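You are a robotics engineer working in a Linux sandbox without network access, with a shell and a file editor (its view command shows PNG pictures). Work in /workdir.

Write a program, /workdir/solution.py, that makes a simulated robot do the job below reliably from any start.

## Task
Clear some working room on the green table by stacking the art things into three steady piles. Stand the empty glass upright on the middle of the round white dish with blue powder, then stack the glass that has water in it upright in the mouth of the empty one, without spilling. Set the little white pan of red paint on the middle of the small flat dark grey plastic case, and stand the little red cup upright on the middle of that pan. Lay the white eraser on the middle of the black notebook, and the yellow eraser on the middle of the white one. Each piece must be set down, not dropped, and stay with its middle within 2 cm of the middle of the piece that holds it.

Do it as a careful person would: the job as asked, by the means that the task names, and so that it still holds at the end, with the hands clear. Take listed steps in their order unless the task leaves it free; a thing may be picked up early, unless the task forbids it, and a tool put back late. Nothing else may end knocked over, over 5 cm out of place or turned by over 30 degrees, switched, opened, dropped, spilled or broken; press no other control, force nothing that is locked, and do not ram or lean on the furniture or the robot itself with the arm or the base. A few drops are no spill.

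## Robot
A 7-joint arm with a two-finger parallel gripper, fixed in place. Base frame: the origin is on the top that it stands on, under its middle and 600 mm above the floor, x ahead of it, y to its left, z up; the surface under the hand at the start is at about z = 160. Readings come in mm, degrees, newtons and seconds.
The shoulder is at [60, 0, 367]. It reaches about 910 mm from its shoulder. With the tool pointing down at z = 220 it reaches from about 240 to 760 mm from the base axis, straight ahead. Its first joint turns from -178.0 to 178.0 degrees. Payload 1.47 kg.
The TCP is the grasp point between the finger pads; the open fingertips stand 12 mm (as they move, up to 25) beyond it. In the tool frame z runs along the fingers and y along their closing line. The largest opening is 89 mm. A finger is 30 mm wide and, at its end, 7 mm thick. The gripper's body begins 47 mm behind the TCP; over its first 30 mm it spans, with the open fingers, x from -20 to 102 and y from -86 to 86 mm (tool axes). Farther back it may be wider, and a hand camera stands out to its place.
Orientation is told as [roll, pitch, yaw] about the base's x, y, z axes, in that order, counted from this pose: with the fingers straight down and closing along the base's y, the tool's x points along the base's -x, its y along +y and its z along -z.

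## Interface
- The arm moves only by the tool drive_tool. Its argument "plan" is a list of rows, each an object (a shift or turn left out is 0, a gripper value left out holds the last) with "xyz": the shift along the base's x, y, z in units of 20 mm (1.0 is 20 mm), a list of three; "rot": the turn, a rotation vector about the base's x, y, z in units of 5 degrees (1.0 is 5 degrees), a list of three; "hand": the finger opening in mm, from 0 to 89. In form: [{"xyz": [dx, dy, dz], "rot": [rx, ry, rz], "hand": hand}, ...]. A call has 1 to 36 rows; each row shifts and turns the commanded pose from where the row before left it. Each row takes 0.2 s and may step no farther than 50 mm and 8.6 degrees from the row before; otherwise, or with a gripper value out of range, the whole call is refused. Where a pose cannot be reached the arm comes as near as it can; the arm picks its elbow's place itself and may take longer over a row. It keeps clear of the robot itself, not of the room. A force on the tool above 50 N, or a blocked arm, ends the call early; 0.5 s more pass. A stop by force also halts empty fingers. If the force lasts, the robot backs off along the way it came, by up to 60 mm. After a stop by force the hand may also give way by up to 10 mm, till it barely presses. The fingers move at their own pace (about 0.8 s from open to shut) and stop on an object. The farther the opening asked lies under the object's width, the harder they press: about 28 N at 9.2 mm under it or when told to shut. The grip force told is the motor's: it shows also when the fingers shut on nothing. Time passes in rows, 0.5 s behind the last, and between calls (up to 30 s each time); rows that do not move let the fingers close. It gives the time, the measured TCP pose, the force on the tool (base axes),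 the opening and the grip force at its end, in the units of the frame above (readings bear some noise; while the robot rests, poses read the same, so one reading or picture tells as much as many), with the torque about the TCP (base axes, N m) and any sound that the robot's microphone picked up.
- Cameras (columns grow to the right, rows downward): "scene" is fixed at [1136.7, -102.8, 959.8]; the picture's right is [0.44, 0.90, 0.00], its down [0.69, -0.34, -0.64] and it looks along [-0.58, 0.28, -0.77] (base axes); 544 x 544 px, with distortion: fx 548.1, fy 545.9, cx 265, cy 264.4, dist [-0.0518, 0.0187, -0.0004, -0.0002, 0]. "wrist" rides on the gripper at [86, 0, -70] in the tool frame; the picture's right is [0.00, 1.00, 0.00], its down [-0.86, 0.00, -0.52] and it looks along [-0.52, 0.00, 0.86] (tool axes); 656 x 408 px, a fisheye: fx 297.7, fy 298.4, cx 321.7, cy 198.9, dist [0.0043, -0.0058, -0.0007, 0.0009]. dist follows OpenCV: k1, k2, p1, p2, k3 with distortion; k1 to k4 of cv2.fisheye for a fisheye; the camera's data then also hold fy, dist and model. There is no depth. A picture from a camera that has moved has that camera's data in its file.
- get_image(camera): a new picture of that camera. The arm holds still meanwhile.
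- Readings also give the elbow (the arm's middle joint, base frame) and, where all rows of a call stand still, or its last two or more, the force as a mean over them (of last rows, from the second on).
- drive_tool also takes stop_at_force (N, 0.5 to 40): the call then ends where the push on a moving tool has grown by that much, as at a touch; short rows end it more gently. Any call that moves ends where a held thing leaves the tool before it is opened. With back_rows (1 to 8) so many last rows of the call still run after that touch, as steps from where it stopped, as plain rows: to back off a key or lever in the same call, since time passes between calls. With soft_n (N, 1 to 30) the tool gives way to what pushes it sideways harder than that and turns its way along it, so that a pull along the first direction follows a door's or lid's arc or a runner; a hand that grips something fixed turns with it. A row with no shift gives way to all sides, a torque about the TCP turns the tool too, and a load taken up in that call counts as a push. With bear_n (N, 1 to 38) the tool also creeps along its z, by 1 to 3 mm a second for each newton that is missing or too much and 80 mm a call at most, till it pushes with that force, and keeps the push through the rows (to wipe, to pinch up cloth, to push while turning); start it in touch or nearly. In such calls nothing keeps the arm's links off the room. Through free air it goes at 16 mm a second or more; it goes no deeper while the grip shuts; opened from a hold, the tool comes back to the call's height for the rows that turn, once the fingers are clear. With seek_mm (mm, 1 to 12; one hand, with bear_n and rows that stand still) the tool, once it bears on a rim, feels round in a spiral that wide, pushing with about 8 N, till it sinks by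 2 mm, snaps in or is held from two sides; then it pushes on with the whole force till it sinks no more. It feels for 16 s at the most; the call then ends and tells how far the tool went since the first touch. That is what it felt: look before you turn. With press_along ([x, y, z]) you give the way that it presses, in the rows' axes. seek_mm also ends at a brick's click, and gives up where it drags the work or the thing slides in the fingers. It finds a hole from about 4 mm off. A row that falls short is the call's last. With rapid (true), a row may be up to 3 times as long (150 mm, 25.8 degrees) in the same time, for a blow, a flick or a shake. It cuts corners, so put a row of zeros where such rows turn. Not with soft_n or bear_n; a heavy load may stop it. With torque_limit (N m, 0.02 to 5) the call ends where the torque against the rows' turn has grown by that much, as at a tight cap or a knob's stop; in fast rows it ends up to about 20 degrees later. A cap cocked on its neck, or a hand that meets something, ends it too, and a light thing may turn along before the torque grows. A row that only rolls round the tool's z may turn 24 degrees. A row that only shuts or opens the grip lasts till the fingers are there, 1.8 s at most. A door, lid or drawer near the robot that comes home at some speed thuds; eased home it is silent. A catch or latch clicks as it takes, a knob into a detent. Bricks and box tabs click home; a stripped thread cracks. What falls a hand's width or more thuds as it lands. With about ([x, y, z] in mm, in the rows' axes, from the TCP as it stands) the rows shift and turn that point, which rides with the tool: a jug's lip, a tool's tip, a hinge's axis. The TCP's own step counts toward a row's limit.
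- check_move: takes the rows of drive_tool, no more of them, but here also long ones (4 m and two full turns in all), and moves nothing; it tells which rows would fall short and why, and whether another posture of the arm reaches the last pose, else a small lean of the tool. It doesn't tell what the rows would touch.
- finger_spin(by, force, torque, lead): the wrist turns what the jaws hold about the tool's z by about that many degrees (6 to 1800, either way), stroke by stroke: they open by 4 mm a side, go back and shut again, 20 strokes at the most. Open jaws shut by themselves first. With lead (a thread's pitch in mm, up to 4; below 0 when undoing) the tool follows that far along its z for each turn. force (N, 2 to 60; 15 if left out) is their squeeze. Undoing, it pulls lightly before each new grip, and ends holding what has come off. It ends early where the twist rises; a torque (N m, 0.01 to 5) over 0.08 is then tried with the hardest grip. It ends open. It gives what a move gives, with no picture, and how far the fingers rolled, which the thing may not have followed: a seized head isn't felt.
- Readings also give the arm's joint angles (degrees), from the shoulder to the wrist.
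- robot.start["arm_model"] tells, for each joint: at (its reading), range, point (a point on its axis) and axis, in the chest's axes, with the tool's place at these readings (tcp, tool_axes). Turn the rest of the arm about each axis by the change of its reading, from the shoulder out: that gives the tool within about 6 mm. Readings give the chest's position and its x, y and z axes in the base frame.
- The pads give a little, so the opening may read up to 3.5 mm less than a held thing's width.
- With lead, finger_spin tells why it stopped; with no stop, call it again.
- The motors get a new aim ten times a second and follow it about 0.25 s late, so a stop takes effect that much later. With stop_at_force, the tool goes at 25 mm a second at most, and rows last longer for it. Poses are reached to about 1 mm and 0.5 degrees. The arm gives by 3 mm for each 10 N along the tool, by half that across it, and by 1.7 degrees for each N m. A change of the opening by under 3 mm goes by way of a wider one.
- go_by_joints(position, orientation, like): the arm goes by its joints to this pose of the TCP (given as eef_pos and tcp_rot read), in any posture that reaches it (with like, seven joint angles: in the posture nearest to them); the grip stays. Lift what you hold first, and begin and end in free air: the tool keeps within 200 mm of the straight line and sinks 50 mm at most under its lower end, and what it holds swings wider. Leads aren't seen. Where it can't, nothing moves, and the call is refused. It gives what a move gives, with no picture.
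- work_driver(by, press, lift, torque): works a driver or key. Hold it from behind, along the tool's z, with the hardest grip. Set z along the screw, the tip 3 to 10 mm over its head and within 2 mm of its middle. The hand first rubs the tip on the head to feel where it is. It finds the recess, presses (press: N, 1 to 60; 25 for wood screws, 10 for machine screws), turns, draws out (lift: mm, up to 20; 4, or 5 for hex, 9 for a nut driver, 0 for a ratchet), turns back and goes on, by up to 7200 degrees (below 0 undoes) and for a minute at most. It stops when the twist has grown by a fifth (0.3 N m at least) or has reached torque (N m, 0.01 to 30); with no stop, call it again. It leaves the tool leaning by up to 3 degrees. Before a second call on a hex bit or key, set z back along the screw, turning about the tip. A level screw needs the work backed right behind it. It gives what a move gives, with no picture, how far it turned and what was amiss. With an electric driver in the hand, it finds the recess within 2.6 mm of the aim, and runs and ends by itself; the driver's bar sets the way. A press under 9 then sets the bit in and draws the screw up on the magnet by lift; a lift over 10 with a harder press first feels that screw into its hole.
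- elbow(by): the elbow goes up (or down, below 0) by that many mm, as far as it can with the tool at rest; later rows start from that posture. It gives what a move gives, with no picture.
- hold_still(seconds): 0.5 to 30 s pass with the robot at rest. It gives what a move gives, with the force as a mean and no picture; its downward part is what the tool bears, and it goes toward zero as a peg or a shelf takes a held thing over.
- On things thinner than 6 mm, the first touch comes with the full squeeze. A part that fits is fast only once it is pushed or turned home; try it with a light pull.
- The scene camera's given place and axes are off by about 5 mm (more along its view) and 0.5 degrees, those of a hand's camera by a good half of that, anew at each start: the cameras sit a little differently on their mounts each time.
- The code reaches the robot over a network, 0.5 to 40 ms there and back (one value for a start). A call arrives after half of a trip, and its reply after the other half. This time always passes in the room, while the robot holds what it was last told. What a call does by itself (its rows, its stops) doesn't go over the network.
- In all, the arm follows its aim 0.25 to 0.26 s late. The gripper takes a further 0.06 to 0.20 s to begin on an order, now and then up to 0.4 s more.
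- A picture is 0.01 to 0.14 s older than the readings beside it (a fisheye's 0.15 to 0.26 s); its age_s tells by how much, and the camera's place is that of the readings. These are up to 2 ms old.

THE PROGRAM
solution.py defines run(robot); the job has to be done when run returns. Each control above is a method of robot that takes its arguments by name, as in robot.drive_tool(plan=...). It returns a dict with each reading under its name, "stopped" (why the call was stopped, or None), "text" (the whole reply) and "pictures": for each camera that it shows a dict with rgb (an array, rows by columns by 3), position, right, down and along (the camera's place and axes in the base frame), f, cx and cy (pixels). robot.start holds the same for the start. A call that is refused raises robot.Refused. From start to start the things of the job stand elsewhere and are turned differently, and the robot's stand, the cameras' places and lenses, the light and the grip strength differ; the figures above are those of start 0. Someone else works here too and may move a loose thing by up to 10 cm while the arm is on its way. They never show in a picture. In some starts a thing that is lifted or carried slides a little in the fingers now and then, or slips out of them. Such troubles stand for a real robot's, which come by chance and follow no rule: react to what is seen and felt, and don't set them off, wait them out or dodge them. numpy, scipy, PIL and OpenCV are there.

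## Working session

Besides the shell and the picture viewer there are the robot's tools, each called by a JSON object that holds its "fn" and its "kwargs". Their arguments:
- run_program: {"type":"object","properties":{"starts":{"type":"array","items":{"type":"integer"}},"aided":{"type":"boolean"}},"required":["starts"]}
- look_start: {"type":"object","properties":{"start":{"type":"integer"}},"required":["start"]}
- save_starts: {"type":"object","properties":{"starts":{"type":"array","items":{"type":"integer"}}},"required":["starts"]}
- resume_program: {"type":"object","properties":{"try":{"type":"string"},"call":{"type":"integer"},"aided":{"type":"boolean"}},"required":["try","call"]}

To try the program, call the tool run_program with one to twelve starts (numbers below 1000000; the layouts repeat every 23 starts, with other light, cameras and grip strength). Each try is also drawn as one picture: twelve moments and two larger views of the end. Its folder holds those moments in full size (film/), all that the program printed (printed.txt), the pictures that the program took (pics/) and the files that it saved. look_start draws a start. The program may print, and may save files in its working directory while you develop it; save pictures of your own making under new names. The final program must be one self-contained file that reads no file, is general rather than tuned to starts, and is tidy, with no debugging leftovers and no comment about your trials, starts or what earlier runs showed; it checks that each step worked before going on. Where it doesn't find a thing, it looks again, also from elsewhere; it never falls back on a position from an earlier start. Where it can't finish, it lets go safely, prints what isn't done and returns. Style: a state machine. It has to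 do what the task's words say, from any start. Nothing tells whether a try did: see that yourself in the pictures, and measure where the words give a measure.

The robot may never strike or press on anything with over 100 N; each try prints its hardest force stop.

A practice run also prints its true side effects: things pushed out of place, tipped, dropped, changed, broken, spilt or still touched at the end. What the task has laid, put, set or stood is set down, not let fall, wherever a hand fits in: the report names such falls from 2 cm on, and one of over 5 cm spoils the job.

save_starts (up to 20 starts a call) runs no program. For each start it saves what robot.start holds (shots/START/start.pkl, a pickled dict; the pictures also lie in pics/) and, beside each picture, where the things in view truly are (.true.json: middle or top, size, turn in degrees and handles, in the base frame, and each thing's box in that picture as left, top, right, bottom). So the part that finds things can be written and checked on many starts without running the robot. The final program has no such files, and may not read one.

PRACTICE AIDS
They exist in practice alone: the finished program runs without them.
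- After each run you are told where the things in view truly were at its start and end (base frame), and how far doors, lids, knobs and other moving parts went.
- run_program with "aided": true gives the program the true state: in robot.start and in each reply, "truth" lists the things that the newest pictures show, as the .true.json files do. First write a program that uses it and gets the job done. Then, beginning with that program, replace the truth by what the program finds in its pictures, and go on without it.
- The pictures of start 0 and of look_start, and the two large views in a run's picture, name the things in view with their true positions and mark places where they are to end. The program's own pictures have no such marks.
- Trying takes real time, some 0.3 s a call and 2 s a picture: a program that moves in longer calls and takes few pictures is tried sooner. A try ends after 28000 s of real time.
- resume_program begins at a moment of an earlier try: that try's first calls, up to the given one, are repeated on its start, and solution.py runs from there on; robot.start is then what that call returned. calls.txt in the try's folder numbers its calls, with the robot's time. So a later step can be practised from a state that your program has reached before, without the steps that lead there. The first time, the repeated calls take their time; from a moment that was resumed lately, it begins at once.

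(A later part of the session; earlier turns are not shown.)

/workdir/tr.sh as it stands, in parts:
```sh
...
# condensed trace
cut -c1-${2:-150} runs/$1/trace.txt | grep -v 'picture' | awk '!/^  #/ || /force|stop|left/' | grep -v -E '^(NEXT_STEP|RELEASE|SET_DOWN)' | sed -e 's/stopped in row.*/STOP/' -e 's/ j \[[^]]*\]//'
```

{"fn": "run_program", "kwargs": {"starts": [71,72,73,74,75,76,77,78,79,80], "aided": true}}

```text
start 71: the program ran to its end; ended at 653 s after 412 calls; force stops 0; side effects: none; picture: runs/013_start71/film.png
truly, at the start (base frame, mm): spare glass middle [778.0, -297.0, 206.0], turned 148.0 degrees; chalk powder dish middle [688.0, -392.0, 165.0], turned -97.0 degrees; water glass middle [839.0, -426.0, 206.0], turned 146.0 degrees; watercolour pan middle [443.0, -175.0, 166.0], turned -178.0 degrees; chalk case middle [485.0, -269.0, 165.0], turned 40.0 degrees; mixing cup middle [573.0, -219.0, 170.0], turned 135.0 degrees; sleeved eraser middle [549.0, -291.0, 166.0], turned 135.0 degrees; notebook middle [677.0, -6.0, 167.0], turned 119.0 degrees; soft art eraser middle [533.0, -95.0, 166.0], turned 135.0 degrees; chalk case lid middle [485.0, -269.0, 171.0], turned to -0.0 degrees (shut 0.0, open 140.0); electric pencil sharpener plug middle [350.0, -286.0, 175.0], turned 135.0 degrees; electric pencil sharpener cord middle [445.0, -326.0, 168.0]
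truly, at the end (base frame, mm): spare glass middle [626.0, -346.0, 211.0], turned 122.0 degrees; chalk powder dish middle [690.0, -394.0, 165.0], turned -97.0 degrees; water glass middle [830.0, -414.0, 206.0], turned 138.0 degrees; watercolour pan middle [486.0, -268.0, 178.0], turned -141.0 degrees; chalk case middle [485.0, -269.0, 165.0], turned 40.0 degrees; mixing cup middle [488.0, -265.0, 193.0], turned 42.0 degrees; sleeved eraser middle [678.0, -3.0, 179.0], turned -151.0 degrees; notebook middle [677.0, -6.0, 167.0], turned 119.0 degrees; soft art eraser middle [677.0, -3.0, 191.0], turned -150.0 degrees; chalk case lid middle [485.0, -269.0, 171.0], turned to -0.0 degrees (shut 0.0, open 140.0); electric pencil sharpener plug middle [350.0, -286.0, 175.0], turned 135.0 degrees; electric pencil sharpener cord middle [445.0, -326.0, 168.0]; light box power button middle [283.0, -346.0, 182.0], slid to -0.0 (shut 0.0, open 2.0); electric pencil sharpener middle [534.0, -456.0, 216.0], turned 135.0 degrees; shavings drawer middle [550.0, -440.0, 186.0], turned 135.0 degrees
truly, parts that move: chalk case lid turns from 0 (shut) to 140 (open) degrees: -0 at the start, -0 to -0 on the way, -0 at the end; light box power button slides from 0 (shut) to 2 (open) mm: -0 at the start, -0 to -0 on the way, -0 at the end
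NEST: the glass of water stops on the rim of the empty glass
NEST: the glass of water stops on the rim of the empty glass
NEST: the glass of water stops on the rim of the empty glass
NEST: the glass of water stops on the rim of the empty glass
NEST: the glass of water stops on the rim of the empty glass
NEST: the glass of water stops on the rim of the empty glass
NEST: the glass of water stops on the rim of the empty glass
Not done: the glass of water is not on the empty glass.
pics 104 real 1432 cpu 95

start 72: the program ran to its end; ended at 367 s after 161 calls; force stops 0; side effects: none; picture: runs/013_start72/film.png
truly, at the start (base frame, mm): spare glass middle [806.0, 337.0, 206.0], turned 32.0 degrees; chalk powder dish middle [728.0, 202.0, 165.0], turned -115.0 degrees; water glass middle [853.0, 45.0, 206.0], turned -147.0 degrees; watercolour pan middle [421.0, 175.0, 166.0], turned -66.0 degrees; chalk case middle [580.0, 281.0, 165.0], turned 105.0 degrees; mixing cup middle [446.0, 276.0, 170.0], turned 56.0 degrees; sleeved eraser middle [574.0, 159.0, 166.0], turned -180.0 degrees; notebook middle [494.0, 460.0, 167.0], turned -28.0 degrees; soft art eraser middle [421.0, 109.0, 166.0], turned 180.0 degrees; chalk case lid middle [580.0, 281.0, 171.0], turned to -0.0 degrees (shut 0.0, open 140.0); electric pencil sharpener plug middle [450.0, 45.0, 175.0], turned -180.0 degrees; electric pencil sharpener cord middle [545.0, 84.0, 168.0]
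truly, at the end (base frame, mm): spare glass middle [730.0, 202.0, 215.0], turned 4.0 degrees; chalk powder dish middle [728.0, 202.0, 165.0], turned -115.0 degrees; water glass middle [730.0, 203.0, 288.0], turned -128.0 degrees; watercolour pan middle [580.0, 282.0, 178.0], turned -75.0 degrees; chalk case middle [580.0, 281.0, 165.0], turned 105.0 degrees; mixing cup middle [581.0, 283.0, 193.0], turned 104.0 degrees; sleeved eraser middle [496.0, 460.0, 179.0], turned -118.0 degrees; notebook middle [494.0, 460.0, 167.0], turned -28.0 degrees; soft art eraser middle [498.0, 460.0, 191.0], turned -134.0 degrees; electric pencil sharpener plug middle [450.0, 45.0, 175.0], turned -180.0 degrees; electric pencil sharpener cord middle [545.0, 85.0, 169.0]; chalk case lid middle [580.0, 281.0, 171.0], turned to -0.0 degrees (shut 0.0, open 140.0); light box power button middle [445.0, -45.0, 182.0], slid to -0.0 (shut 0.0, open 2.0); electric pencil sharpener middle [700.0, 55.0, 216.0], turned -180.0 degrees; shavings drawer middle [700.0, 78.0, 186.0], turned 180.0 degrees
truly, parts that move: chalk case lid turns from 0 (shut) to 140 (open) degrees: -0 at the start, -0 to -0 on the way, -0 at the end; light box power button slides from 0 (shut) to 2 (open) mm: -0 at the start, -0 to -0 on the way, -0 at the end
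TAKE: the fingers did not close on the paint pan
All three piles stand.
pics 37 real 659 cpu 89

start 73: the program ran to its end; ended at 333 s after 157 calls; force stops 0; side effects: none; picture: runs/013_start73/film.png
truly, at the start (base frame, mm): spare glass middle [639.0, 261.0, 206.0], turned 115.0 degrees; chalk powder dish middle [806.0, 322.0, 165.0], turned -138.0 degrees; water glass middle [862.0, 69.0, 206.0], turned -173.0 degrees; watercolour pan middle [392.0, 294.0, 166.0], turned -94.0 degrees; chalk case middle [534.0, 313.0, 165.0], turned -128.0 degrees; mixing cup middle [458.0, 209.0, 170.0], turned -179.0 degrees; sleeved eraser middle [619.0, 159.0, 166.0], turned 180.0 degrees; notebook middle [471.0, 519.0, 167.0], turned 52.0 degrees; soft art eraser middle [400.0, 144.0, 166.0], turned 180.0 degrees; spray bottle trigger middle [142.0, -196.0, 225.0], turned to -0.0 degrees (shut 0.0, open 20.0); light box power button middle [445.0, -45.0, 182.0], slid to -0.0 (shut 0.0, open 2.0); electric pencil sharpener plug middle [450.0, 45.0, 175.0], turned 180.0 degrees
truly, at the end (base frame, mm): spare glass middle [806.0, 320.0, 215.0], turned 114.0 degrees; chalk powder dish middle [806.0, 322.0, 165.0], turned -138.0 degrees; water glass middle [806.0, 320.0, 289.0], turned -155.0 degrees; watercolour pan middle [534.0, 313.0, 178.0], turned -129.0 degrees; chalk case middle [534.0, 313.0, 165.0], turned -128.0 degrees; mixing cup middle [535.0, 314.0, 193.0], turned -128.0 degrees; sleeved eraser middle [474.0, 523.0, 179.0], turned 142.0 degrees; notebook middle [471.0, 519.0, 167.0], turned 52.0 degrees; soft art eraser middle [474.0, 523.0, 191.0], turned -39.0 degrees; electric pencil sharpener plug middle [450.0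, 45.0, 175.0], turned 180.0 degrees; electric pencil sharpener cord middle [545.0, 84.0, 168.0]; light box power button middle [445.0, -45.0, 182.0], slid to -0.0 (shut 0.0, open 2.0); chalk case lid middle [534.0, 313.0, 171.0], turned to -0.0 degrees (shut 0.0, open 140.0); electric pencil sharpener middle [700.0, 55.0, 216.0], turned 180.0 degrees; shavings drawer middle [700.0, 77.0, 186.0], turned 180.0 degrees
truly, parts that move: spray bottle trigger turns from 0 (shut) to 20 (open) degrees: -0 at the start, -0 to -0 on the way, -0 at the end; light box power button slides from 0 (shut) to 2 (open) mm: -0 at the start, -0 to -0 on the way, -0 at the end; chalk case lid turns from 0 (shut) to 140 (open) degrees: -0 at the start, -0 to -0 on the way, -0 at the end
All three piles stand.
pics 36 real 666 cpu 66

start 74: the program ran to its end; ended at 385 s after 171 calls; force stops 0; side effects: none; picture: runs/013_start74/film.png
truly, at the start (base frame, mm): spare glass middle [680.0, 360.0, 206.0], turned 180.0 degrees; chalk powder dish middle [818.0, 243.0, 165.0], turned -40.0 degrees; water glass middle [931.0, 12.0, 206.0], turned -114.0 degrees; watercolour pan middle [393.0, 167.0, 166.0], turned -29.0 degrees; chalk case middle [638.0, 273.0, 165.0], turned 121.0 degrees; mixing cup middle [538.0, 300.0, 170.0], turned 101.0 degrees; sleeved eraser middle [640.0, 149.0, 166.0], turned 180.0 degrees; notebook middle [460.0, 463.0, 167.0], turned 113.0 degrees; soft art eraser middle [388.0, 250.0, 166.0], turned 180.0 degrees; chalk case lid middle [638.0, 273.0, 171.0], turned to -0.0 degrees (shut 0.0, open 140.0)
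truly, at the end (base frame, mm): spare glass middle [819.0, 243.0, 215.0], turned 168.0 degrees; chalk powder dish middle [818.0, 243.0, 165.0], turned -40.0 degrees; water glass middle [818.0, 243.0, 288.0], turned -98.0 degrees; watercolour pan middle [638.0, 272.0, 178.0], turned -60.0 degrees; chalk case middle [638.0, 273.0, 165.0], turned 121.0 degrees; mixing cup middle [639.0, 275.0, 193.0], turned 122.0 degrees; sleeved eraser middle [459.0, 466.0, 179.0], turned 23.0 degrees; notebook middle [460.0, 463.0, 167.0], turned 113.0 degrees; soft art eraser middle [459.0, 465.0, 191.0], turned -156.0 degrees; electric pencil sharpener plug middle [450.0, 45.0, 175.0], turned 180.0 degrees; electric pencil sharpener cord middle [545.0, 84.0, 168.0]; light box power button middle [445.0, -45.0, 182.0], slid to -0.0 (shut 0.0, open 2.0); electric pencil sharpener middle [700.0, 55.0, 216.0], turned 180.0 degrees; chalk case lid middle [638.0, 273.0, 171.0], turned to -0.0 degrees (shut 0.0, open 140.0); shavings drawer middle [700.0, 77.0, 186.0], turned 180.0 degrees
truly, parts that move: chalk case lid turns from 0 (shut) to 140 (open) degrees: -0 at the start, -0 to -0 on the way, -0 at the end; light box power button slides from 0 (shut) to 2 (open) mm: -0 at the start, -0 to -0 on the way, -0 at the end
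All three piles stand.
pics 42 real 681 cpu 75

start 75: the program ran to its end; ended at 313 s after 138 calls; force stops 0; side effects: none; picture: runs/013_start75/film.png
truly, at the start (base frame, mm): spare glass middle [655.0, 319.0, 206.0], turned 12.0 degrees; chalk powder dish middle [844.0, 355.0, 165.0], turned -160.0 degrees; water glass middle [894.0, 15.0, 206.0], turned 58.0 degrees; watercolour pan middle [391.0, 293.0, 166.0], turned -139.0 degrees; chalk case middle [564.0, 285.0, 165.0], turned 126.0 degrees; mixing cup middle [471.0, 185.0, 170.0], turned -97.0 degrees; sleeved eraser middle [589.0, 224.0, 166.0], turned 180.0 degrees; notebook middle [514.0, 526.0, 167.0], turned -99.0 degrees; soft art eraser middle [459.0, 318.0, 166.0], turned 180.0 degrees; electric pencil sharpener plug middle [450.0, 45.0, 175.0], turned 180.0 degrees; light box power button middle [445.0, -45.0, 182.0], slid to -0.0 (shut 0.0, open 2.0); electric pencil sharpener cord middle [545.0, 84.0, 168.0]; chalk case lid middle [564.0, 285.0, 171.0], turned to -0.0 degrees (shut 0.0, open 140.0)
truly, at the end (base frame, mm): spare glass middle [844.0, 354.0, 215.0], turned 8.0 degrees; chalk powder dish middle [844.0, 355.0, 165.0], turned -160.0 degrees; water glass middle [844.0, 355.0, 288.0], turned 81.0 degrees; watercolour pan middle [564.0, 286.0, 178.0], turned 126.0 degrees; chalk case middle [564.0, 285.0, 165.0], turned 126.0 degrees; mixing cup middle [565.0, 286.0, 193.0], turned 125.0 degrees; sleeved eraser middle [512.0, 525.0, 179.0], turned 171.0 degrees; notebook middle [514.0, 526.0, 167.0], turned -99.0 degrees; soft art eraser middle [511.0, 525.0, 191.0], turned 171.0 degrees; electric pencil sharpener plug middle [450.0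, 45.0, 175.0], turned 180.0 degrees; electric pencil sharpener cord middle [545.0, 84.0, 168.0]; light box power button middle [445.0, -45.0, 182.0], slid to -0.0 (shut 0.0, open 2.0); chalk case lid middle [564.0, 285.0, 171.0], turned to -0.0 degrees (shut 0.0, open 140.0); electric pencil sharpener middle [700.0, 55.0, 216.0], turned 180.0 degrees; shavings drawer middle [700.0, 77.0, 186.0], turned 180.0 degrees
truly, parts that move: light box power button slides from 0 (shut) to 2 (open) mm: -0 at the start, -0 to -0 on the way, -0 at the end; chalk case lid turns from 0 (shut) to 140 (open) degrees: -0 at the start, -0 to -0 on the way, -0 at the end
All three piles stand.
pics 32 real 593 cpu 62

start 76: the program ran to its end; ended at 338 s after 151 calls; force stops 0; side effects: none; picture: runs/013_start76/film.png
truly, at the start (base frame, mm): spare glass middle [680.0, 310.0, 206.0], turned 180.0 degrees; chalk powder dish middle [740.0, 170.0, 165.0], turned 180.0 degrees; water glass middle [907.0, 110.0, 206.0], turned 172.0 degrees; watercolour pan middle [391.0, 75.0, 166.0], turned -165.0 degrees; chalk case middle [568.0, 272.0, 165.0], turned 138.0 degrees; mixing cup middle [497.0, 309.0, 170.0], turned -79.0 degrees; sleeved eraser middle [530.0, 184.0, 166.0], turned 180.0 degrees; notebook middle [692.0, 451.0, 167.0], turned -88.0 degrees; soft art eraser middle [538.0, 114.0, 166.0], turned 180.0 degrees
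truly, at the end (base frame, mm): spare glass middle [740.0, 171.0, 215.0], turned 168.0 degrees; chalk powder dish middle [740.0, 170.0, 165.0], turned 180.0 degrees; water glass middle [740.0, 171.0, 289.0], turned 179.0 degrees; watercolour pan middle [571.0, 274.0, 178.0], turned -42.0 degrees; chalk case middle [568.0, 272.0, 165.0], turned 138.0 degrees; mixing cup middle [572.0, 275.0, 193.0], turned 137.0 degrees; sleeved eraser middle [693.0, 448.0, 179.0], turned 167.0 degrees; notebook middle [692.0, 451.0, 167.0], turned -88.0 degrees; soft art eraser middle [693.0, 450.0, 191.0], turned -12.0 degrees; electric pencil sharpener plug middle [450.0, -5.0, 175.0], turned 180.0 degrees; electric pencil sharpener cord middle [545.0, 34.0, 168.0]; chalk case lid middle [568.0, 272.0, 171.0], turned to -0.0 degrees (shut 0.0, open 140.0); electric pencil sharpener middle [700.0, 5.0, 216.0], turned 180.0 degrees; light box power button middle [445.0, -95.0, 182.0], slid to -0.0 (shut 0.0, open 2.0); shavings drawer middle [700.0, 27.0, 186.0], turned 180.0 degrees
truly, parts that move: chalk case lid turns from 0 (shut) to 140 (open) degrees: -0 at the start, -0 to -0 on the way, -0 at the end; light box power button slides from 0 (shut) to 2 (open) mm: -0 at the start, -0 to -0 on the way, -0 at the end
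All three piles stand.
pics 33 real 656 cpu 66

start 77: the program ran to its end; ended at 305 s after 139 calls; force stops 0; side effects: none; picture: runs/013_start77/film.png
truly, at the start (base frame, mm): spare glass middle [680.0, 360.0, 206.0], turned -180.0 degrees; chalk powder dish middle [799.0, 253.0, 165.0], turned -73.0 degrees; water glass middle [944.0, 46.0, 206.0], turned -80.0 degrees; watercolour pan middle [465.0, 262.0, 166.0], turned 99.0 degrees; chalk case middle [598.0, 345.0, 165.0], turned 52.0 degrees; mixing cup middle [519.0, 179.0, 170.0], turned -114.0 degrees; sleeved eraser middle [652.0, 175.0, 166.0], turned -180.0 degrees; notebook middle [487.0, 495.0, 167.0], turned -102.0 degrees; soft art eraser middle [649.0, 238.0, 166.0], turned -180.0 degrees; light box power button middle [445.0, -45.0, 182.0], slid to -0.0 (shut 0.0, open 2.0); electric pencil sharpener plug middle [450.0, 45.0, 175.0], turned -180.0 degrees; light box middle [610.0, -185.0, 171.0], turned -180.0 degrees; electric pencil sharpener cord middle [545.0, 84.0, 168.0]; electric pencil sharpener middle [700.0, 55.0, 216.0], turned -180.0 degrees; spray bottle trigger middle [143.0, -196.0, 225.0], turned to -0.0 degrees (shut 0.0, open 20.0); shavings drawer middle [700.0, 78.0, 186.0], turned 180.0 degrees
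truly, at the end (base frame, mm): spare glass middle [800.0, 254.0, 215.0], turned 170.0 degrees; chalk powder dish middle [799.0, 253.0, 165.0], turned -73.0 degrees; water glass middle [800.0, 254.0, 288.0], turned -63.0 degrees; watercolour pan middle [597.0, 345.0, 178.0], turned 51.0 degrees; chalk case middle [598.0, 345.0, 165.0], turned 51.0 degrees; mixing cup middle [596.0, 347.0, 193.0], turned -129.0 degrees; sleeved eraser middle [486.0, 495.0, 179.0], turned 167.0 degrees; notebook middle [487.0, 495.0, 167.0], turned -102.0 degrees; soft art eraser middle [483.0, 496.0, 191.0], turned -12.0 degrees; electric pencil sharpener plug middle [450.0, 45.0, 175.0], turned -180.0 degrees; electric pencil sharpener cord middle [545.0, 84.0, 168.0]; light box power button middle [445.0, -45.0, 182.0], slid to -0.0 (shut 0.0, open 2.0); electric pencil sharpener middle [700.0, 55.0, 216.0], turned -180.0 degrees; chalk case lid middle [598.0, 345.0, 171.0], turned to -0.0 degrees (shut 0.0, open 140.0); shavings drawer middle [700.0, 78.0, 186.0], turned 180.0 degrees
truly, parts that move: light box power button slides from 0 (shut) to 2 (open) mm: -0 at the start, -0 to -0 on the way, -0 at the end; spray bottle trigger turns from 0 (shut) to 20 (open) degrees: -0 at the start, -0 to -0 on the way, -0 at the end; chalk case lid turns from 0 (shut) to 140 (open) degrees: -0 at the start, -0 to -0 on the way, -0 at the end
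All three piles stand.
pics 32 real 615 cpu 63

start 78: the program ran to its end; ended at 326 s after 149 calls; force stops 0; side effects: none; picture: runs/013_start78/film.png
truly, at the start (base frame, mm): spare glass middle [711.0, 324.0, 206.0], turned -53.0 degrees; chalk powder dish middle [845.0, 325.0, 165.0], turned 81.0 degrees; water glass middle [931.0, 136.0, 206.0], turned -179.0 degrees; watercolour pan middle [443.0, 187.0, 166.0], turned 121.0 degrees; chalk case middle [591.0, 324.0, 165.0], turned 159.0 degrees; mixing cup middle [390.0, 120.0, 170.0], turned 82.0 degrees; sleeved eraser middle [671.0, 212.0, 166.0], turned -180.0 degrees; notebook middle [446.0, 503.0, 167.0], turned -177.0 degrees; soft art eraser middle [393.0, 247.0, 166.0], turned -180.0 degrees; electric pencil sharpener plug middle [450.0, 45.0, 175.0], turned -180.0 degrees; light box power button middle [445.0, -45.0, 182.0], slid to -0.0 (shut 0.0, open 2.0); electric pencil sharpener cord middle [545.0, 84.0, 168.0]; electric pencil sharpener middle [700.0, 55.0, 216.0], turned -180.0 degrees
truly, at the end (base frame, mm): spare glass middle [846.0, 325.0, 215.0], turned -56.0 degrees; chalk powder dish middle [845.0, 325.0, 165.0], turned 81.0 degrees; water glass middle [846.0, 325.0, 288.0], turned -165.0 degrees; watercolour pan middle [591.0, 323.0, 178.0], turned 159.0 degrees; chalk case middle [591.0, 324.0, 165.0], turned 159.0 degrees; mixing cup middle [592.0, 322.0, 193.0], turned -20.0 degrees; sleeved eraser middle [442.0, 503.0, 179.0], turned -88.0 degrees; notebook middle [446.0, 503.0, 167.0], turned -177.0 degrees; soft art eraser middle [442.0, 500.0, 191.0], turned -87.0 degrees; electric pencil sharpener plug middle [450.0, 45.0,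 175.0], turned -180.0 degrees; electric pencil sharpener cord middle [545.0, 84.0, 168.0]; light box power button middle [445.0, -45.0, 182.0], slid to -0.0 (shut 0.0, open 2.0); electric pencil sharpener middle [700.0, 55.0, 216.0], turned -180.0 degrees; chalk case lid middle [591.0, 324.0, 171.0], turned to -0.0 degrees (shut 0.0, open 140.0); shavings drawer middle [700.0, 78.0, 186.0], turned 180.0 degrees
truly, parts that move: light box power button slides from 0 (shut) to 2 (open) mm: -0 at the start, -0 to -0 on the way, -0 at the end; chalk case lid turns from 0 (shut) to 140 (open) degrees: -0 at the start, -0 to -0 on the way, -0 at the end; spray bottle trigger turns from 0 (shut) to 20 (open) degrees: -0 at the start, -0 to -0 on the way, -0 at the end
All three piles stand.
pics 35 real 619 cpu 64

start 79: the program ran to its end; ended at 313 s after 145 calls; force stops 0; side effects: none; picture: runs/013_start79/film.png
truly, at the start (base frame, mm): spare glass middle [680.0, 360.0, 206.0], turned 180.0 degrees; chalk powder dish middle [815.0, 266.0, 165.0], turned -65.0 degrees; water glass middle [889.0, -90.0, 206.0], turned 124.0 degrees; watercolour pan middle [420.0, 281.0, 166.0], turned 155.0 degrees; chalk case middle [533.0, 155.0, 165.0], turned 42.0 degrees; mixing cup middle [624.0, 266.0, 170.0], turned -148.0 degrees; sleeved eraser middle [685.0, 180.0, 166.0], turned 180.0 degrees; notebook middle [495.0, 440.0, 167.0], turned -90.0 degrees; soft art eraser middle [442.0, 331.0, 166.0], turned 180.0 degrees; light box power button middle [445.0, -45.0, 182.0], slid to -0.0 (shut 0.0, open 2.0); electric pencil sharpener plug middle [450.0, 45.0, 175.0], turned 180.0 degrees; light box middle [610.0, -185.0, 171.0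], turned 180.0 degrees; spray bottle trigger middle [142.0, -196.0, 225.0], turned to -0.0 degrees (shut 0.0, open 20.0); electric pencil sharpener cord middle [545.0, 84.0, 168.0]; electric pencil sharpener middle [700.0, 55.0, 216.0], turned 180.0 degrees; glue cap middle [260.0, -70.0, 76.0], turned 180.0 degrees
truly, at the end (base frame, mm): spare glass middle [817.0, 268.0, 215.0], turned 169.0 degrees; chalk powder dish middle [815.0, 266.0, 165.0], turned -65.0 degrees; water glass middle [817.0, 269.0, 288.0], turned 150.0 degrees; watercolour pan middle [533.0, 156.0, 178.0], turned -138.0 degrees; chalk case middle [533.0, 155.0, 165.0], turned 42.0 degrees; mixing cup middle [534.0, 158.0, 193.0], turned -136.0 degrees; sleeved eraser middle [494.0, 440.0, 179.0], turned -180.0 degrees; notebook middle [495.0, 440.0, 167.0], turned -90.0 degrees; soft art eraser middle [494.0, 439.0, 191.0], turned 180.0 degrees; electric pencil sharpener plug middle [450.0, 45.0, 175.0], turned 180.0 degrees; chalk case lid middle [533.0, 155.0, 171.0], turned to -0.0 degrees (shut 0.0, open 140.0); electric pencil sharpener cord middle [545.0, 84.0, 168.0]; light box power button middle [445.0, -45.0, 182.0], slid to -0.0 (shut 0.0, open 2.0); electric pencil sharpener middle [700.0, 55.0, 216.0], turned 180.0 degrees; shavings drawer middle [700.0, 77.0, 186.0], turned 180.0 degrees
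truly, parts that move: light box power button slides from 0 (shut) to 2 (open) mm: -0 at the start, -0 to -0 on the way, -0 at the end; spray bottle trigger turns from 0 (shut) to 20 (open) degrees: -0 at the start, -0 to -0 on the way, -0 at the end; chalk case lid turns from 0 (shut) to 140 (open) degrees: -0 at the start, -0 to -0 on the way, -0 at the end
All three piles stand.
pics 32 real 615 cpu 64

start 80: the program ran to its end; ended at 145 s after 67 calls; force stops 0; side effects: spilled 110 ml or g; water glass is still touched; something was spilt; picture: runs/013_start80/film.png
truly, at the start (base frame, mm): spare glass middle [829.0, 336.0, 206.0], turned 179.0 degrees; chalk powder dish middle [672.0, 310.0, 165.0], turned 175.0 degrees; water glass middle [873.0, 139.0, 206.0], turned -155.0 degrees; watercolour pan middle [386.0, 237.0, 166.0], turned -108.0 degrees; chalk case middle [561.0, 296.0, 165.0], turned 0.0 degrees; mixing cup middle [404.0, 128.0, 170.0], turned -154.0 degrees; sleeved eraser middle [539.0, 199.0, 166.0], turned 180.0 degrees; notebook middle [495.0, 440.0, 167.0], turned -90.0 degrees; soft art eraser middle [640.0, 157.0, 166.0], turned 180.0 degrees; electric pencil sharpener plug middle [450.0, 45.0, 175.0], turned 180.0 degrees; light box power button middle [445.0, -45.0, 182.0], slid to -0.0 (shut 0.0, open 2.0); electric pencil sharpener cord middle [545.0, 84.0, 168.0]; spray bottle trigger middle [142.0, -196.0, 225.0], turned to -0.0 degrees (shut 0.0, open 20.0); glue cap middle [260.0, -70.0, 76.0], turned 180.0 degrees; chalk case lid middle [561.0, 296.0, 171.0], turned to -0.0 degrees (shut 0.0, open 140.0)
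truly, at the end (base frame, mm): spare glass middle [674.0, 310.0, 215.0], turned -179.0 degrees; chalk powder dish middle [672.0, 310.0, 165.0], turned 175.0 degrees; water glass middle [512.0, 388.0, 325.0], turned -115.0 degrees; watercolour pan middle [386.0, 237.0, 166.0], turned -108.0 degrees; mixing cup middle [404.0, 128.0, 170.0], turned -154.0 degrees; sleeved eraser middle [539.0, 199.0, 166.0], turned 180.0 degrees; notebook middle [495.0, 440.0, 167.0], turned -90.0 degrees; soft art eraser middle [640.0, 157.0, 166.0], turned 180.0 degrees; chalk case lid middle [561.0, 296.0, 171.0], turned to -0.0 degrees (shut 0.0, open 140.0); electric pencil sharpener cord middle [545.0, 84.0, 168.0]; electric pencil sharpener plug middle [450.0, 45.0, 175.0], turned 180.0 degrees; shavings drawer middle [700.0, 77.0, 186.0], turned 180.0 degrees; electric pencil sharpener middle [700.0, 55.0, 216.0], turned 180.0 degrees
truly, parts that move: light box power button slides from 0 (shut) to 2 (open) mm: -0 at the start, -0 to -0 on the way, -0 at the end; spray bottle trigger turns from 0 (shut) to 20 (open) degrees: -0 at the start, -0 to -0 on the way, -0 at the end; chalk case lid turns from 0 (shut) to 140 (open) degrees: -0 at the start, -0 to -0 on the way, -0 at the end
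CARRY: the move was cut short: fell short
CARRY: the move was cut short: fell short
RECOVER: the move was cut short: stopped in row 2: the arm was blocked; the commanded pose is now the measured one
RECOVER: the move was cut short: stopped in row 2: the arm was blocked; the commanded pose is now the measured one
RECOVER: the move was cut short: stopped in row 1: the arm was blocked; the commanded pose is now the measured one
RECOVER: the move was cut short: stopped in row 2: the arm was blocked; the commanded pose is now the measured one
RECOVER: the move was cut short: fell short
RECOVER: the move was cut short: fell short
RECOVER: the move was cut short: fell short
RECOVER: the move was cut short: stopped in row 2: the arm was blocked; the commanded pose is now the measured one
RECOVER: the move was cut short: stopped in row 2: the arm was blocked; the commanded pose is now the measured one
Not done: the glass of water is not on the empty glass.
Not done: the paint pan is not on the grey case.
Not done: the red cup is not on the paint pan.
Not done: the white eraser is not on the notebook.
Not done: the yellow eraser is not on the white eraser.
pics 13 real 608 cpu 42
```

```bash
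cd /workdir; sed -n '/^APPROACH glass of water/,$p' runs/013_start80/trace.txt | cut -c1-175 | head -32; echo ------; sed -n '/^TELL/,$p' runs/013_start71/trace.txt | grep -v picture | cut -c1-150 | sed 's/stopped in row.*/STOP/' | head -64
```

```text
APPROACH glass of water
  #40 drive 96.9 [674.9, 311.1, 328.7] F [0.4, 0.0, -0.1] op 88.8 j [26.0, 22.0, 0.0, 114.0, -6.0, -6.0, 6.0]   
  #41 drive 98.9 [773.4, 226.0, 329.5] F [0.4, 0.5, 0.0] op 88.8 j [16.0, 32.0, 2.0, 98.0, -5.0, 0.0, 4.0]   
  #42 drive 100.8 [874.0, 139.0, 329.0] F [0.4, -0.4, 0.7] op 88.8 j [20.0, 48.0, -15.0, 71.0, -2.0, 13.0, 17.0]   
  #43 drive 102.1 [873.4, 138.8, 298.8] F [0.3, 0.6, 0.2] op 88.8 j [21.0, 51.0, -16.0, 72.0, -2.0, 10.0, 18.0]   
  #44 picture 11
  sight glass of water True [874.1, 138.7] 160.0 err [1.1, -0.3] scores [0.95, 0.18]
  #45 drive 103.9 [874.8, 138.2, 299.1] F [-0.2, 0.5, 0.6] op 88.8 j [21.0, 51.0, -16.0, 71.0, -2.0, 10.0, 18.0]   
  #46 drive 104.6 [874.8, 138.1, 299.1] F [0.5, -0.1, 0.1] op 88.8 j [21.0, 51.0, -16.0, 71.0, -2.0, 10.0, 18.0]   
TAKE glass of water
  plan [874.1, 138.7, 239.0, -0.3, 50.0] w 78.5 open 89.0 ahead 0 turn 0 room [19.0]
  #47 drive 105.8 [874.8, 138.1, 299.1] F [0.2, 0.0, -0.2] op 88.8 j [21.0, 51.0, -16.0, 71.0, -2.0, 10.0, 18.0]   
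  #48 drive 107.5 [874.1, 138.9, 284.3] F [0.6, -1.1, -0.1] op 88.8 j [21.0, 52.0, -16.0, 72.0, -2.0, 8.0, 19.0] 3.0  
  #49 drive 114.2 [874.0, 138.9, 238.9] F [0.3, -0.2, 0.5] op 88.8 j [21.0, 57.0, -17.0, 72.0, -1.0, 4.0, 20.0] 3.0  
  #50 drive 115.8 [874.3, 138.7, 239.1] F [-0.3, 0.6, 0.5] op 77.6 j [21.0, 57.0, -16.0, 72.0, -2.0, 4.0, 19.0]   
  #51 drive 117.5 [874.0, 138.5, 269.3] F [0.4, -0.2, -4.5] op 77.6 j [20.0, 53.0, -16.0, 72.0, -2.0, 7.0, 18.0]   
CARRY glass of water
  #52 drive 121.0 [875.3, 138.9, 409.3] F [-0.3, -0.3, -4.0] op 77.6 j [20.0, 45.0, -15.0, 64.0, -2.0, 24.0, 16.0]   
  #53 drive 126.5 [594.3, 270.2, 409.0] F [-0.3, -0.1, -3.2] op 77.6 j [28.0, -2.0, -1.0, 130.0, 2.0, 1.0, -2.0]   
  #54 drive 128.5 [595.5, 269.3, 365.5] F [0.8, -2.0, -3.5] op 77.6 j [30.0, 3.0, -3.0, 133.0, 2.0, -6.0, -2.0]   
  #55 picture 12
  sight empty glass True [676.4, 308.9] 169.0 err [2.4, -1.1] scores [0.64]
  base [597.06, 268.21, 286.99] to holder [-79.38, -40.7] tilt [1.67, -0.26] ahead 0.9 drop 78.5
  #56 drive 130.5 [598.4, 262.5, 365.3] F [1.6, -6.3, -3.4] op 77.6 j [30.0, 3.0, -3.0, 133.0, 2.0, -6.0, -2.0]   
  SETBACK the move was cut short: fell short
RECOVER glass of water
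  #57 drive 131.4 [597.2, 264.5, 365.4] F [1.7, -5.0, -4.0] op 77.6 j [28.0, 3.0, -2.0, 133.0, 4.0, -6.0, -3.0]   
CARRY glass of water
  #58 drive 132.7 [587.2, 283.1, 364.8] F [-4.0, 9.7, -4.7] op 77.6 j [33.0, 3.0, -5.0, 133.0, -1.0, -6.0, 1.0]   
  SETBACK the move was cut short: fell short
RECOVER glass of water
  #59 drive 134.3 [597.6, 263.7, 367.3] F [17.1, -35.2, -4.6] op 77.6 j [26.0, 3.0, 1.0, 133.0, 8.0, -6.0, -6.0]  stopped in row 2: the arm was blocked; the commanded pose is 
------
TELL_GLASSES empty glass
  #15 drive 53.4 [838.8, -425.3, 298.4] F [-1.0, 0.7, 0.4] op 89.1 j [-31.0, 70.0, 5.0, 39.0, 6.0, 17.0, -12.0]   
  sight glass of water True [838.5, -425.7] 160.0 err [-0.5, 0.3] scores [0.94]
  #17 drive 56.6 [838.9, -425.1, 298.8] F [-0.5, -0.1, -0.2] op 89.1 j [-31.0, 70.0, 5.0, 39.0, 6.0, 17.0, -12.0]   
  #18 drive 57.3 [838.9, -425.1, 298.8] F [0.0, 0.3, -0.7] op 89.1 j [-31.0, 70.0, 5.0, 39.0, 6.0, 17.0, -12.0]   
  tint 0.049
  #19 drive 60.2 [778.5, -294.7, 299.8] F [0.0, -0.2, 0.2] op 89.1 j [-20.0, 40.0, -3.0, 83.0, 4.0, 17.0, -2.0]   
  sight empty glass True [777.4, -297.6] 160.0 err [-0.6, -0.6] scores [0.93]
  #21 drive 63.1 [777.7, -298.0, 299.3] F [-0.5, -0.8, 1.2] op 89.1 j [-20.0, 40.0, -3.0, 82.0, 4.0, 17.0, -3.0]   
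  #22 drive 63.9 [777.8, -297.7, 299.6] F [0.1, -0.7, 0.2] op 89.1 j [-20.0, 40.0, -3.0, 82.0, 4.0, 17.0, -3.0]   
  tint 0.001
NEXT_STEP empty glass
APPROACH empty glass
  sight empty glass True [777.7, -296.8] 160.0 err [-0.3, 0.2] scores [0.93]
  #24 drive 68.0 [778.5, -296.9, 299.7] F [0.5, -0.4, -0.2] op 89.1 j [-20.0, 40.0, -3.0, 82.0, 4.0, 18.0, -3.0]   
  #25 drive 68.7 [778.5, -296.9, 299.6] F [0.6, -0.3, 0.1] op 89.1 j [-20.0, 40.0, -3.0, 82.0, 4.0, 18.0, -3.0]   
TAKE empty glass
  plan [777.7, -296.8, 239.0, -22.5, 40.0] w 78.5 open 89.0 ahead 0 turn 0 room [55.0]
  #26 drive 69.9 [777.8, -296.4, 299.4] F [-0.4, 0.8, 0.6] op 89.1 j [-20.0, 40.0, -3.0, 82.0, 4.0, 18.0, -3.0]   
  #27 drive 71.6 [777.6, -297.0, 283.9] F [-0.1, 0.0, -0.4] op 89.1 j [-21.0, 41.0, -2.0, 83.0, 5.0, 16.0, -4.0] 3.0  
  #28 drive 78.4 [777.8, -297.2, 239.3] F [0.1, -0.2, 0.2] op 89.1 j [-21.0, 45.0, -2.0, 84.0, 5.0, 11.0, -4.0] 3.0  
  #29 drive 79.5 [777.7, -297.2, 239.6] F [-0.3, -0.2, 0.5] op 79.3 j [-21.0, 45.0, -2.0, 84.0, 5.0, 11.0, -4.0]   
  #30 drive 81.2 [777.5, -297.5, 270.3] F [-1.0, -0.6, -4.1] op 79.3 j [-20.0, 42.0, -3.0, 83.0, 4.0, 15.0, -4.0]   
CARRY empty glass
  #31 drive 85.1 [604.4, -356.9, 293.6] F [-0.2, -0.1, -2.4] op 79.3 j [-52.0, 19.0, 20.0, 117.0, 17.0, 6.0, -29.0]   
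  sight dish True [690.0, -392.8] 160.0 err [2.0, -0.8] scores [0.56]
  base [604.29, -356.78, 214.01] to holder [-85.73, 36.02] tilt [0.0, 0.0] ahead -0.1 drop 79.6
SET_DOWN empty glass
  #33 drive 88.3 [675.0, -311.2, 286.2] F [1.0, -0.4, -3.4] op 79.3 j [-32.0, 25.0, 6.0, 109.0, 8.0, 6.0, -13.0]   
  #34 drive 90.7 [690.0, -393.1, 278.8] F [0.0, 0.4, -3.5] op 79.3 j [-41.0, 36.0, 10.0, 93.0, 10.0, 12.0, -21.0]   
  #35 drive 96.5 [689.7, -392.5, 248.6] F [0.5, -0.4, -1.7] op 79.3 j [-41.0, 39.0, 11.0, 94.0, 10.0, 8.0, -22.0] 3.0 STOP
RELEASE empty glass
  #36 drive 97.6 [689.7, -392.5, 248.7] F [0.6, 0.0, 0.4] op 88.6 j [-41.0, 39.0, 11.0, 94.0, 10.0, 8.0, -22.0]   
  #37 drive 100.0 [690.1, -392.8, 308.9] F [0.9, 0.4, 0.3] op 88.6 j [-40.0, 33.0, 10.0, 92.0, 9.0, 16.0, -20.0]   
CHECK empty glass
  sight empty glass True [689.7, -392.2] 169.0 err [-0.3, -0.2] scores [0.86]
  sight dish True [688.5, -386.8] 160.0 err [0.5, 5.2] scores [0.49]
NEXT_STEP empty glass
APPROACH glass of water
  #39 drive 104.4 [838.4, -425.5, 299.4] F [0.5, -0.5, 0.5] op 88.6 j [-21.0, 72.0, -20.0, 37.0, 6.0, 19.0, 16.0]   
  sight glass of water True [838.7, -425.6] 160.0 err [-0.3, 0.4] scores [0.93]
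  #41 drive 107.8 [838.3, -425.7, 299.5] F [-0.4, 0.6, -0.4] op 88.6 j [-21.0, 72.0, -20.0, 37.0, 6.0, 19.0, 16.0]   
  #42 drive 108.5 [838.2, -425.7, 299.5] F [-0.2, 0.1, 0.0] op 88.6 j [-21.0, 72.0, -20.0, 37.0, 6.0, 19.0, 16.0]   
TAKE glass of water
  plan [838.7, -425.6, 239.0, -38.7, 55.0] w 78.5 open 89.0 ahead 0 turn 0 room [6.3]
  #43 drive 109.7 [838.3, -425.7, 299.5] F [-0.6, 0.6, -0.2] op 88.6 j [-21.0, 72.0, -20.0, 37.0, 6.0, 19.0, 16.0]   
  #44 drive 111.4 [838.5, -425.8, 284.6] F [0.2, -0.6, -0.3] op 88.6 j [-21.0, 73.0, -20.0, 38.0, 6.0, 17.0, 16.0] 3.0  
  #45 drive 118.2 [838.6, -425.1, 239.2] F [-0.1, 0.2, 1.3] op 88.6 j [-21.0, 78.0, -21.0, 35.0, 6.0, 15.0, 19.0] 3.0  
  #46 drive 119.1 [838.6, -425.2, 239.3] F [-0.5, -0.3, 1.1] op 78.7 j [-21.0, 78.0, -21.0, 35.0, 6.0, 15.0, 19.0]   
  #47 drive 120.8 [838.6, -426.3, 268.8] F [-0.2, 0.6, -3.5] op 78.7 j [-21.0, 75.0, -21.0, 36.0, 6.0, 17.0, 18.0]   
CARRY glass of water
  #48 drive 123.0 [838.6, -426.9, 298.7] F [-0.5, 0.2, -3.7] op 78.7 j [-21.0, 72.0, -20.0, 36.0, 6.0, 19.0, 17.0]   
  TRUTH spare glass [690.0, -392.0, 215.0] -> [670.0, -384.0, 215.0] tilt 0
  #49 drive 126.0 [702.2, -450.8, 316.6] F [0.8, -0.1, -3.9] op 78.7 j [-34.0, 40.0, -1.0, 91.0, 4.0, -5.0, -3.0]   
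  TRUTH spare glass [670.0, -384.0, 215.0] -> [634.0, -352.0, 212.0] tilt 13
  #50 drive 129.3 [613.0, -344.2, 365.6] F [0.0, -0.3, -3.5] op 78.7 j [-34.0, 13.0, 3.0, 124.0, 3.0, -12.0, -3.0]   
  sight empty glass False [689.7, -392.2] 169.0 err [55.7, -40.2] scores [0.29]
  #52 drive 132.1 [690.2, -391.9, 366.0] F [0.7, 0.7, -3.2] op 78.7 j [-32.0, 28.0, 0.0, 102.0, 3.0, -4.0, -3.0]   
  sight empty glass False [689.7, -392.2] 169.0 err [55.7, -40.2] scores [0.27]
  #54 drive 134.6 [650.8, -367.6, 410.1] F [0.4, 0.6, -3.8] op 78.7 j [-32.0, 16.0, 0.0, 111.0, 3.0, -2.0, -3.0]   
  sight empty glass False [689.7, -392.2] 169.0 err [55.7, -40.2] scores [0.37]
  #56 drive 137.5 [668.0, -295.8, 465.4] F [-0.4, 0.1, -4.1] op 78.7 j [-4.0, 9.0, -24.0, 111.0, -15.0, 6.0, 21.0]   
  sight empty glass True [625.0, -348.0] 169.0 err [-9.0, 4.0] scores [0.38]
  base [668.7, -296.38, 385.67] to holder [43.72, 51.65] tilt [0.3, -0.1] ahead 0.9 drop 79.7
```

```bash
cd /workdir && ls runs/013_start80/film; sed -n '/#59/,$p' runs/013_start80/trace.txt | grep '#' | cut -c1-150; python3 -c "
import cv2,glob,numpy as np
f=sorted(glob.glob('runs/013_start80/film/*'))
ims=[cv2.imread(x) for x in f]; print([i.shape for i in ims])
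sc=[i for i in ims if i.shape[0]==i.shape[1]]
cv2.imwrite('v/a.png',np.hstack([sc[-3],sc[-2],sc[-1]]))"
```

```text
00_0s.png
01_14s.png
02_19s.png
03_58s.png
04_73s.png
05_80s.png
06_91s.png
07_97s.png
08_114s.png
09_129s.png
10_136s.png
11_145s.png
  #59 drive 134.3 [597.6, 263.7, 367.3] F [17.1, -35.2, -4.6] op 77.6 j [26.0, 3.0, 1.0, 133.0, 8.0, -6.0, -6.0]  stopped in row 2: the arm was blocke
  #60 drive 135.8 [619.8, 198.4, 374.7] F [13.3, -25.9, -2.1] op 77.6 j [23.0, 1.0, -2.0, 134.0, 8.0, -6.0, -8.0]  stopped in row 2: the arm was block
  #61 drive 136.5 [552.3, 356.4, 370.3] F [-4.7, 15.4, -2.6] op 77.6 j [48.0, 4.0, -15.0, 131.0, -17.0, -6.0, 17.0]  stopped in row 1: the arm was blo
  #62 drive 138.2 [575.4, 308.3, 370.1] F [20.6, -30.3, 3.5] op 77.6 j [38.0, 3.0, -8.0, 133.0, -7.0, -6.0, 8.0]  stopped in row 2: the arm was blocke
  #63 drive 139.3 [540.9, 363.9, 362.2] F [-4.6, 13.6, -5.2] op 77.6 j [50.0, 4.0, -16.0, 132.0, -20.0, -6.0, 18.0]   
  #64 drive 140.5 [548.7, 345.7, 364.4] F [2.9, 0.8, -5.1] op 77.6 j [28.0, 3.0, 8.0, 133.0, 7.0, -6.0, -6.0]   
  #65 drive 141.6 [538.2, 364.3, 368.7] F [-5.1, 14.4, -1.6] op 77.6 j [45.0, 3.0, -10.0, 132.0, -15.0, -6.0, 14.0]   
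  #66 drive 143.0 [534.3, 366.8, 370.4] F [19.1, -15.6, 3.9] op 77.6 j [46.0, 2.0, -11.0, 132.0, -15.0, -5.0, 14.0]  stopped in row 2: the arm was blo
  #67 drive 144.9 [510.0, 388.9, 358.4] F [18.1, -17.2, 3.2] op 77.6 j [34.0, 3.0, 6.0, 134.0, -1.0, -6.0, 2.0]  stopped in row 2: the arm was blocked
[(400, 640, 3), (400, 640, 3), (400, 640, 3), (400, 640, 3), (400, 640, 3), (400, 640, 3), (400, 640, 3), (400, 640, 3), (400, 640, 3), (400, 640, 3), (400, 640, 3), (400, 640, 3)]Traceback (most recent call last):
  File "<string>", line 6, in <module>
    cv2.imwrite('v/a.png',np.hstack([sc[-3],sc[-2],sc[-1]]))
                                     ~~^^^^
IndexError: list index out of range
```

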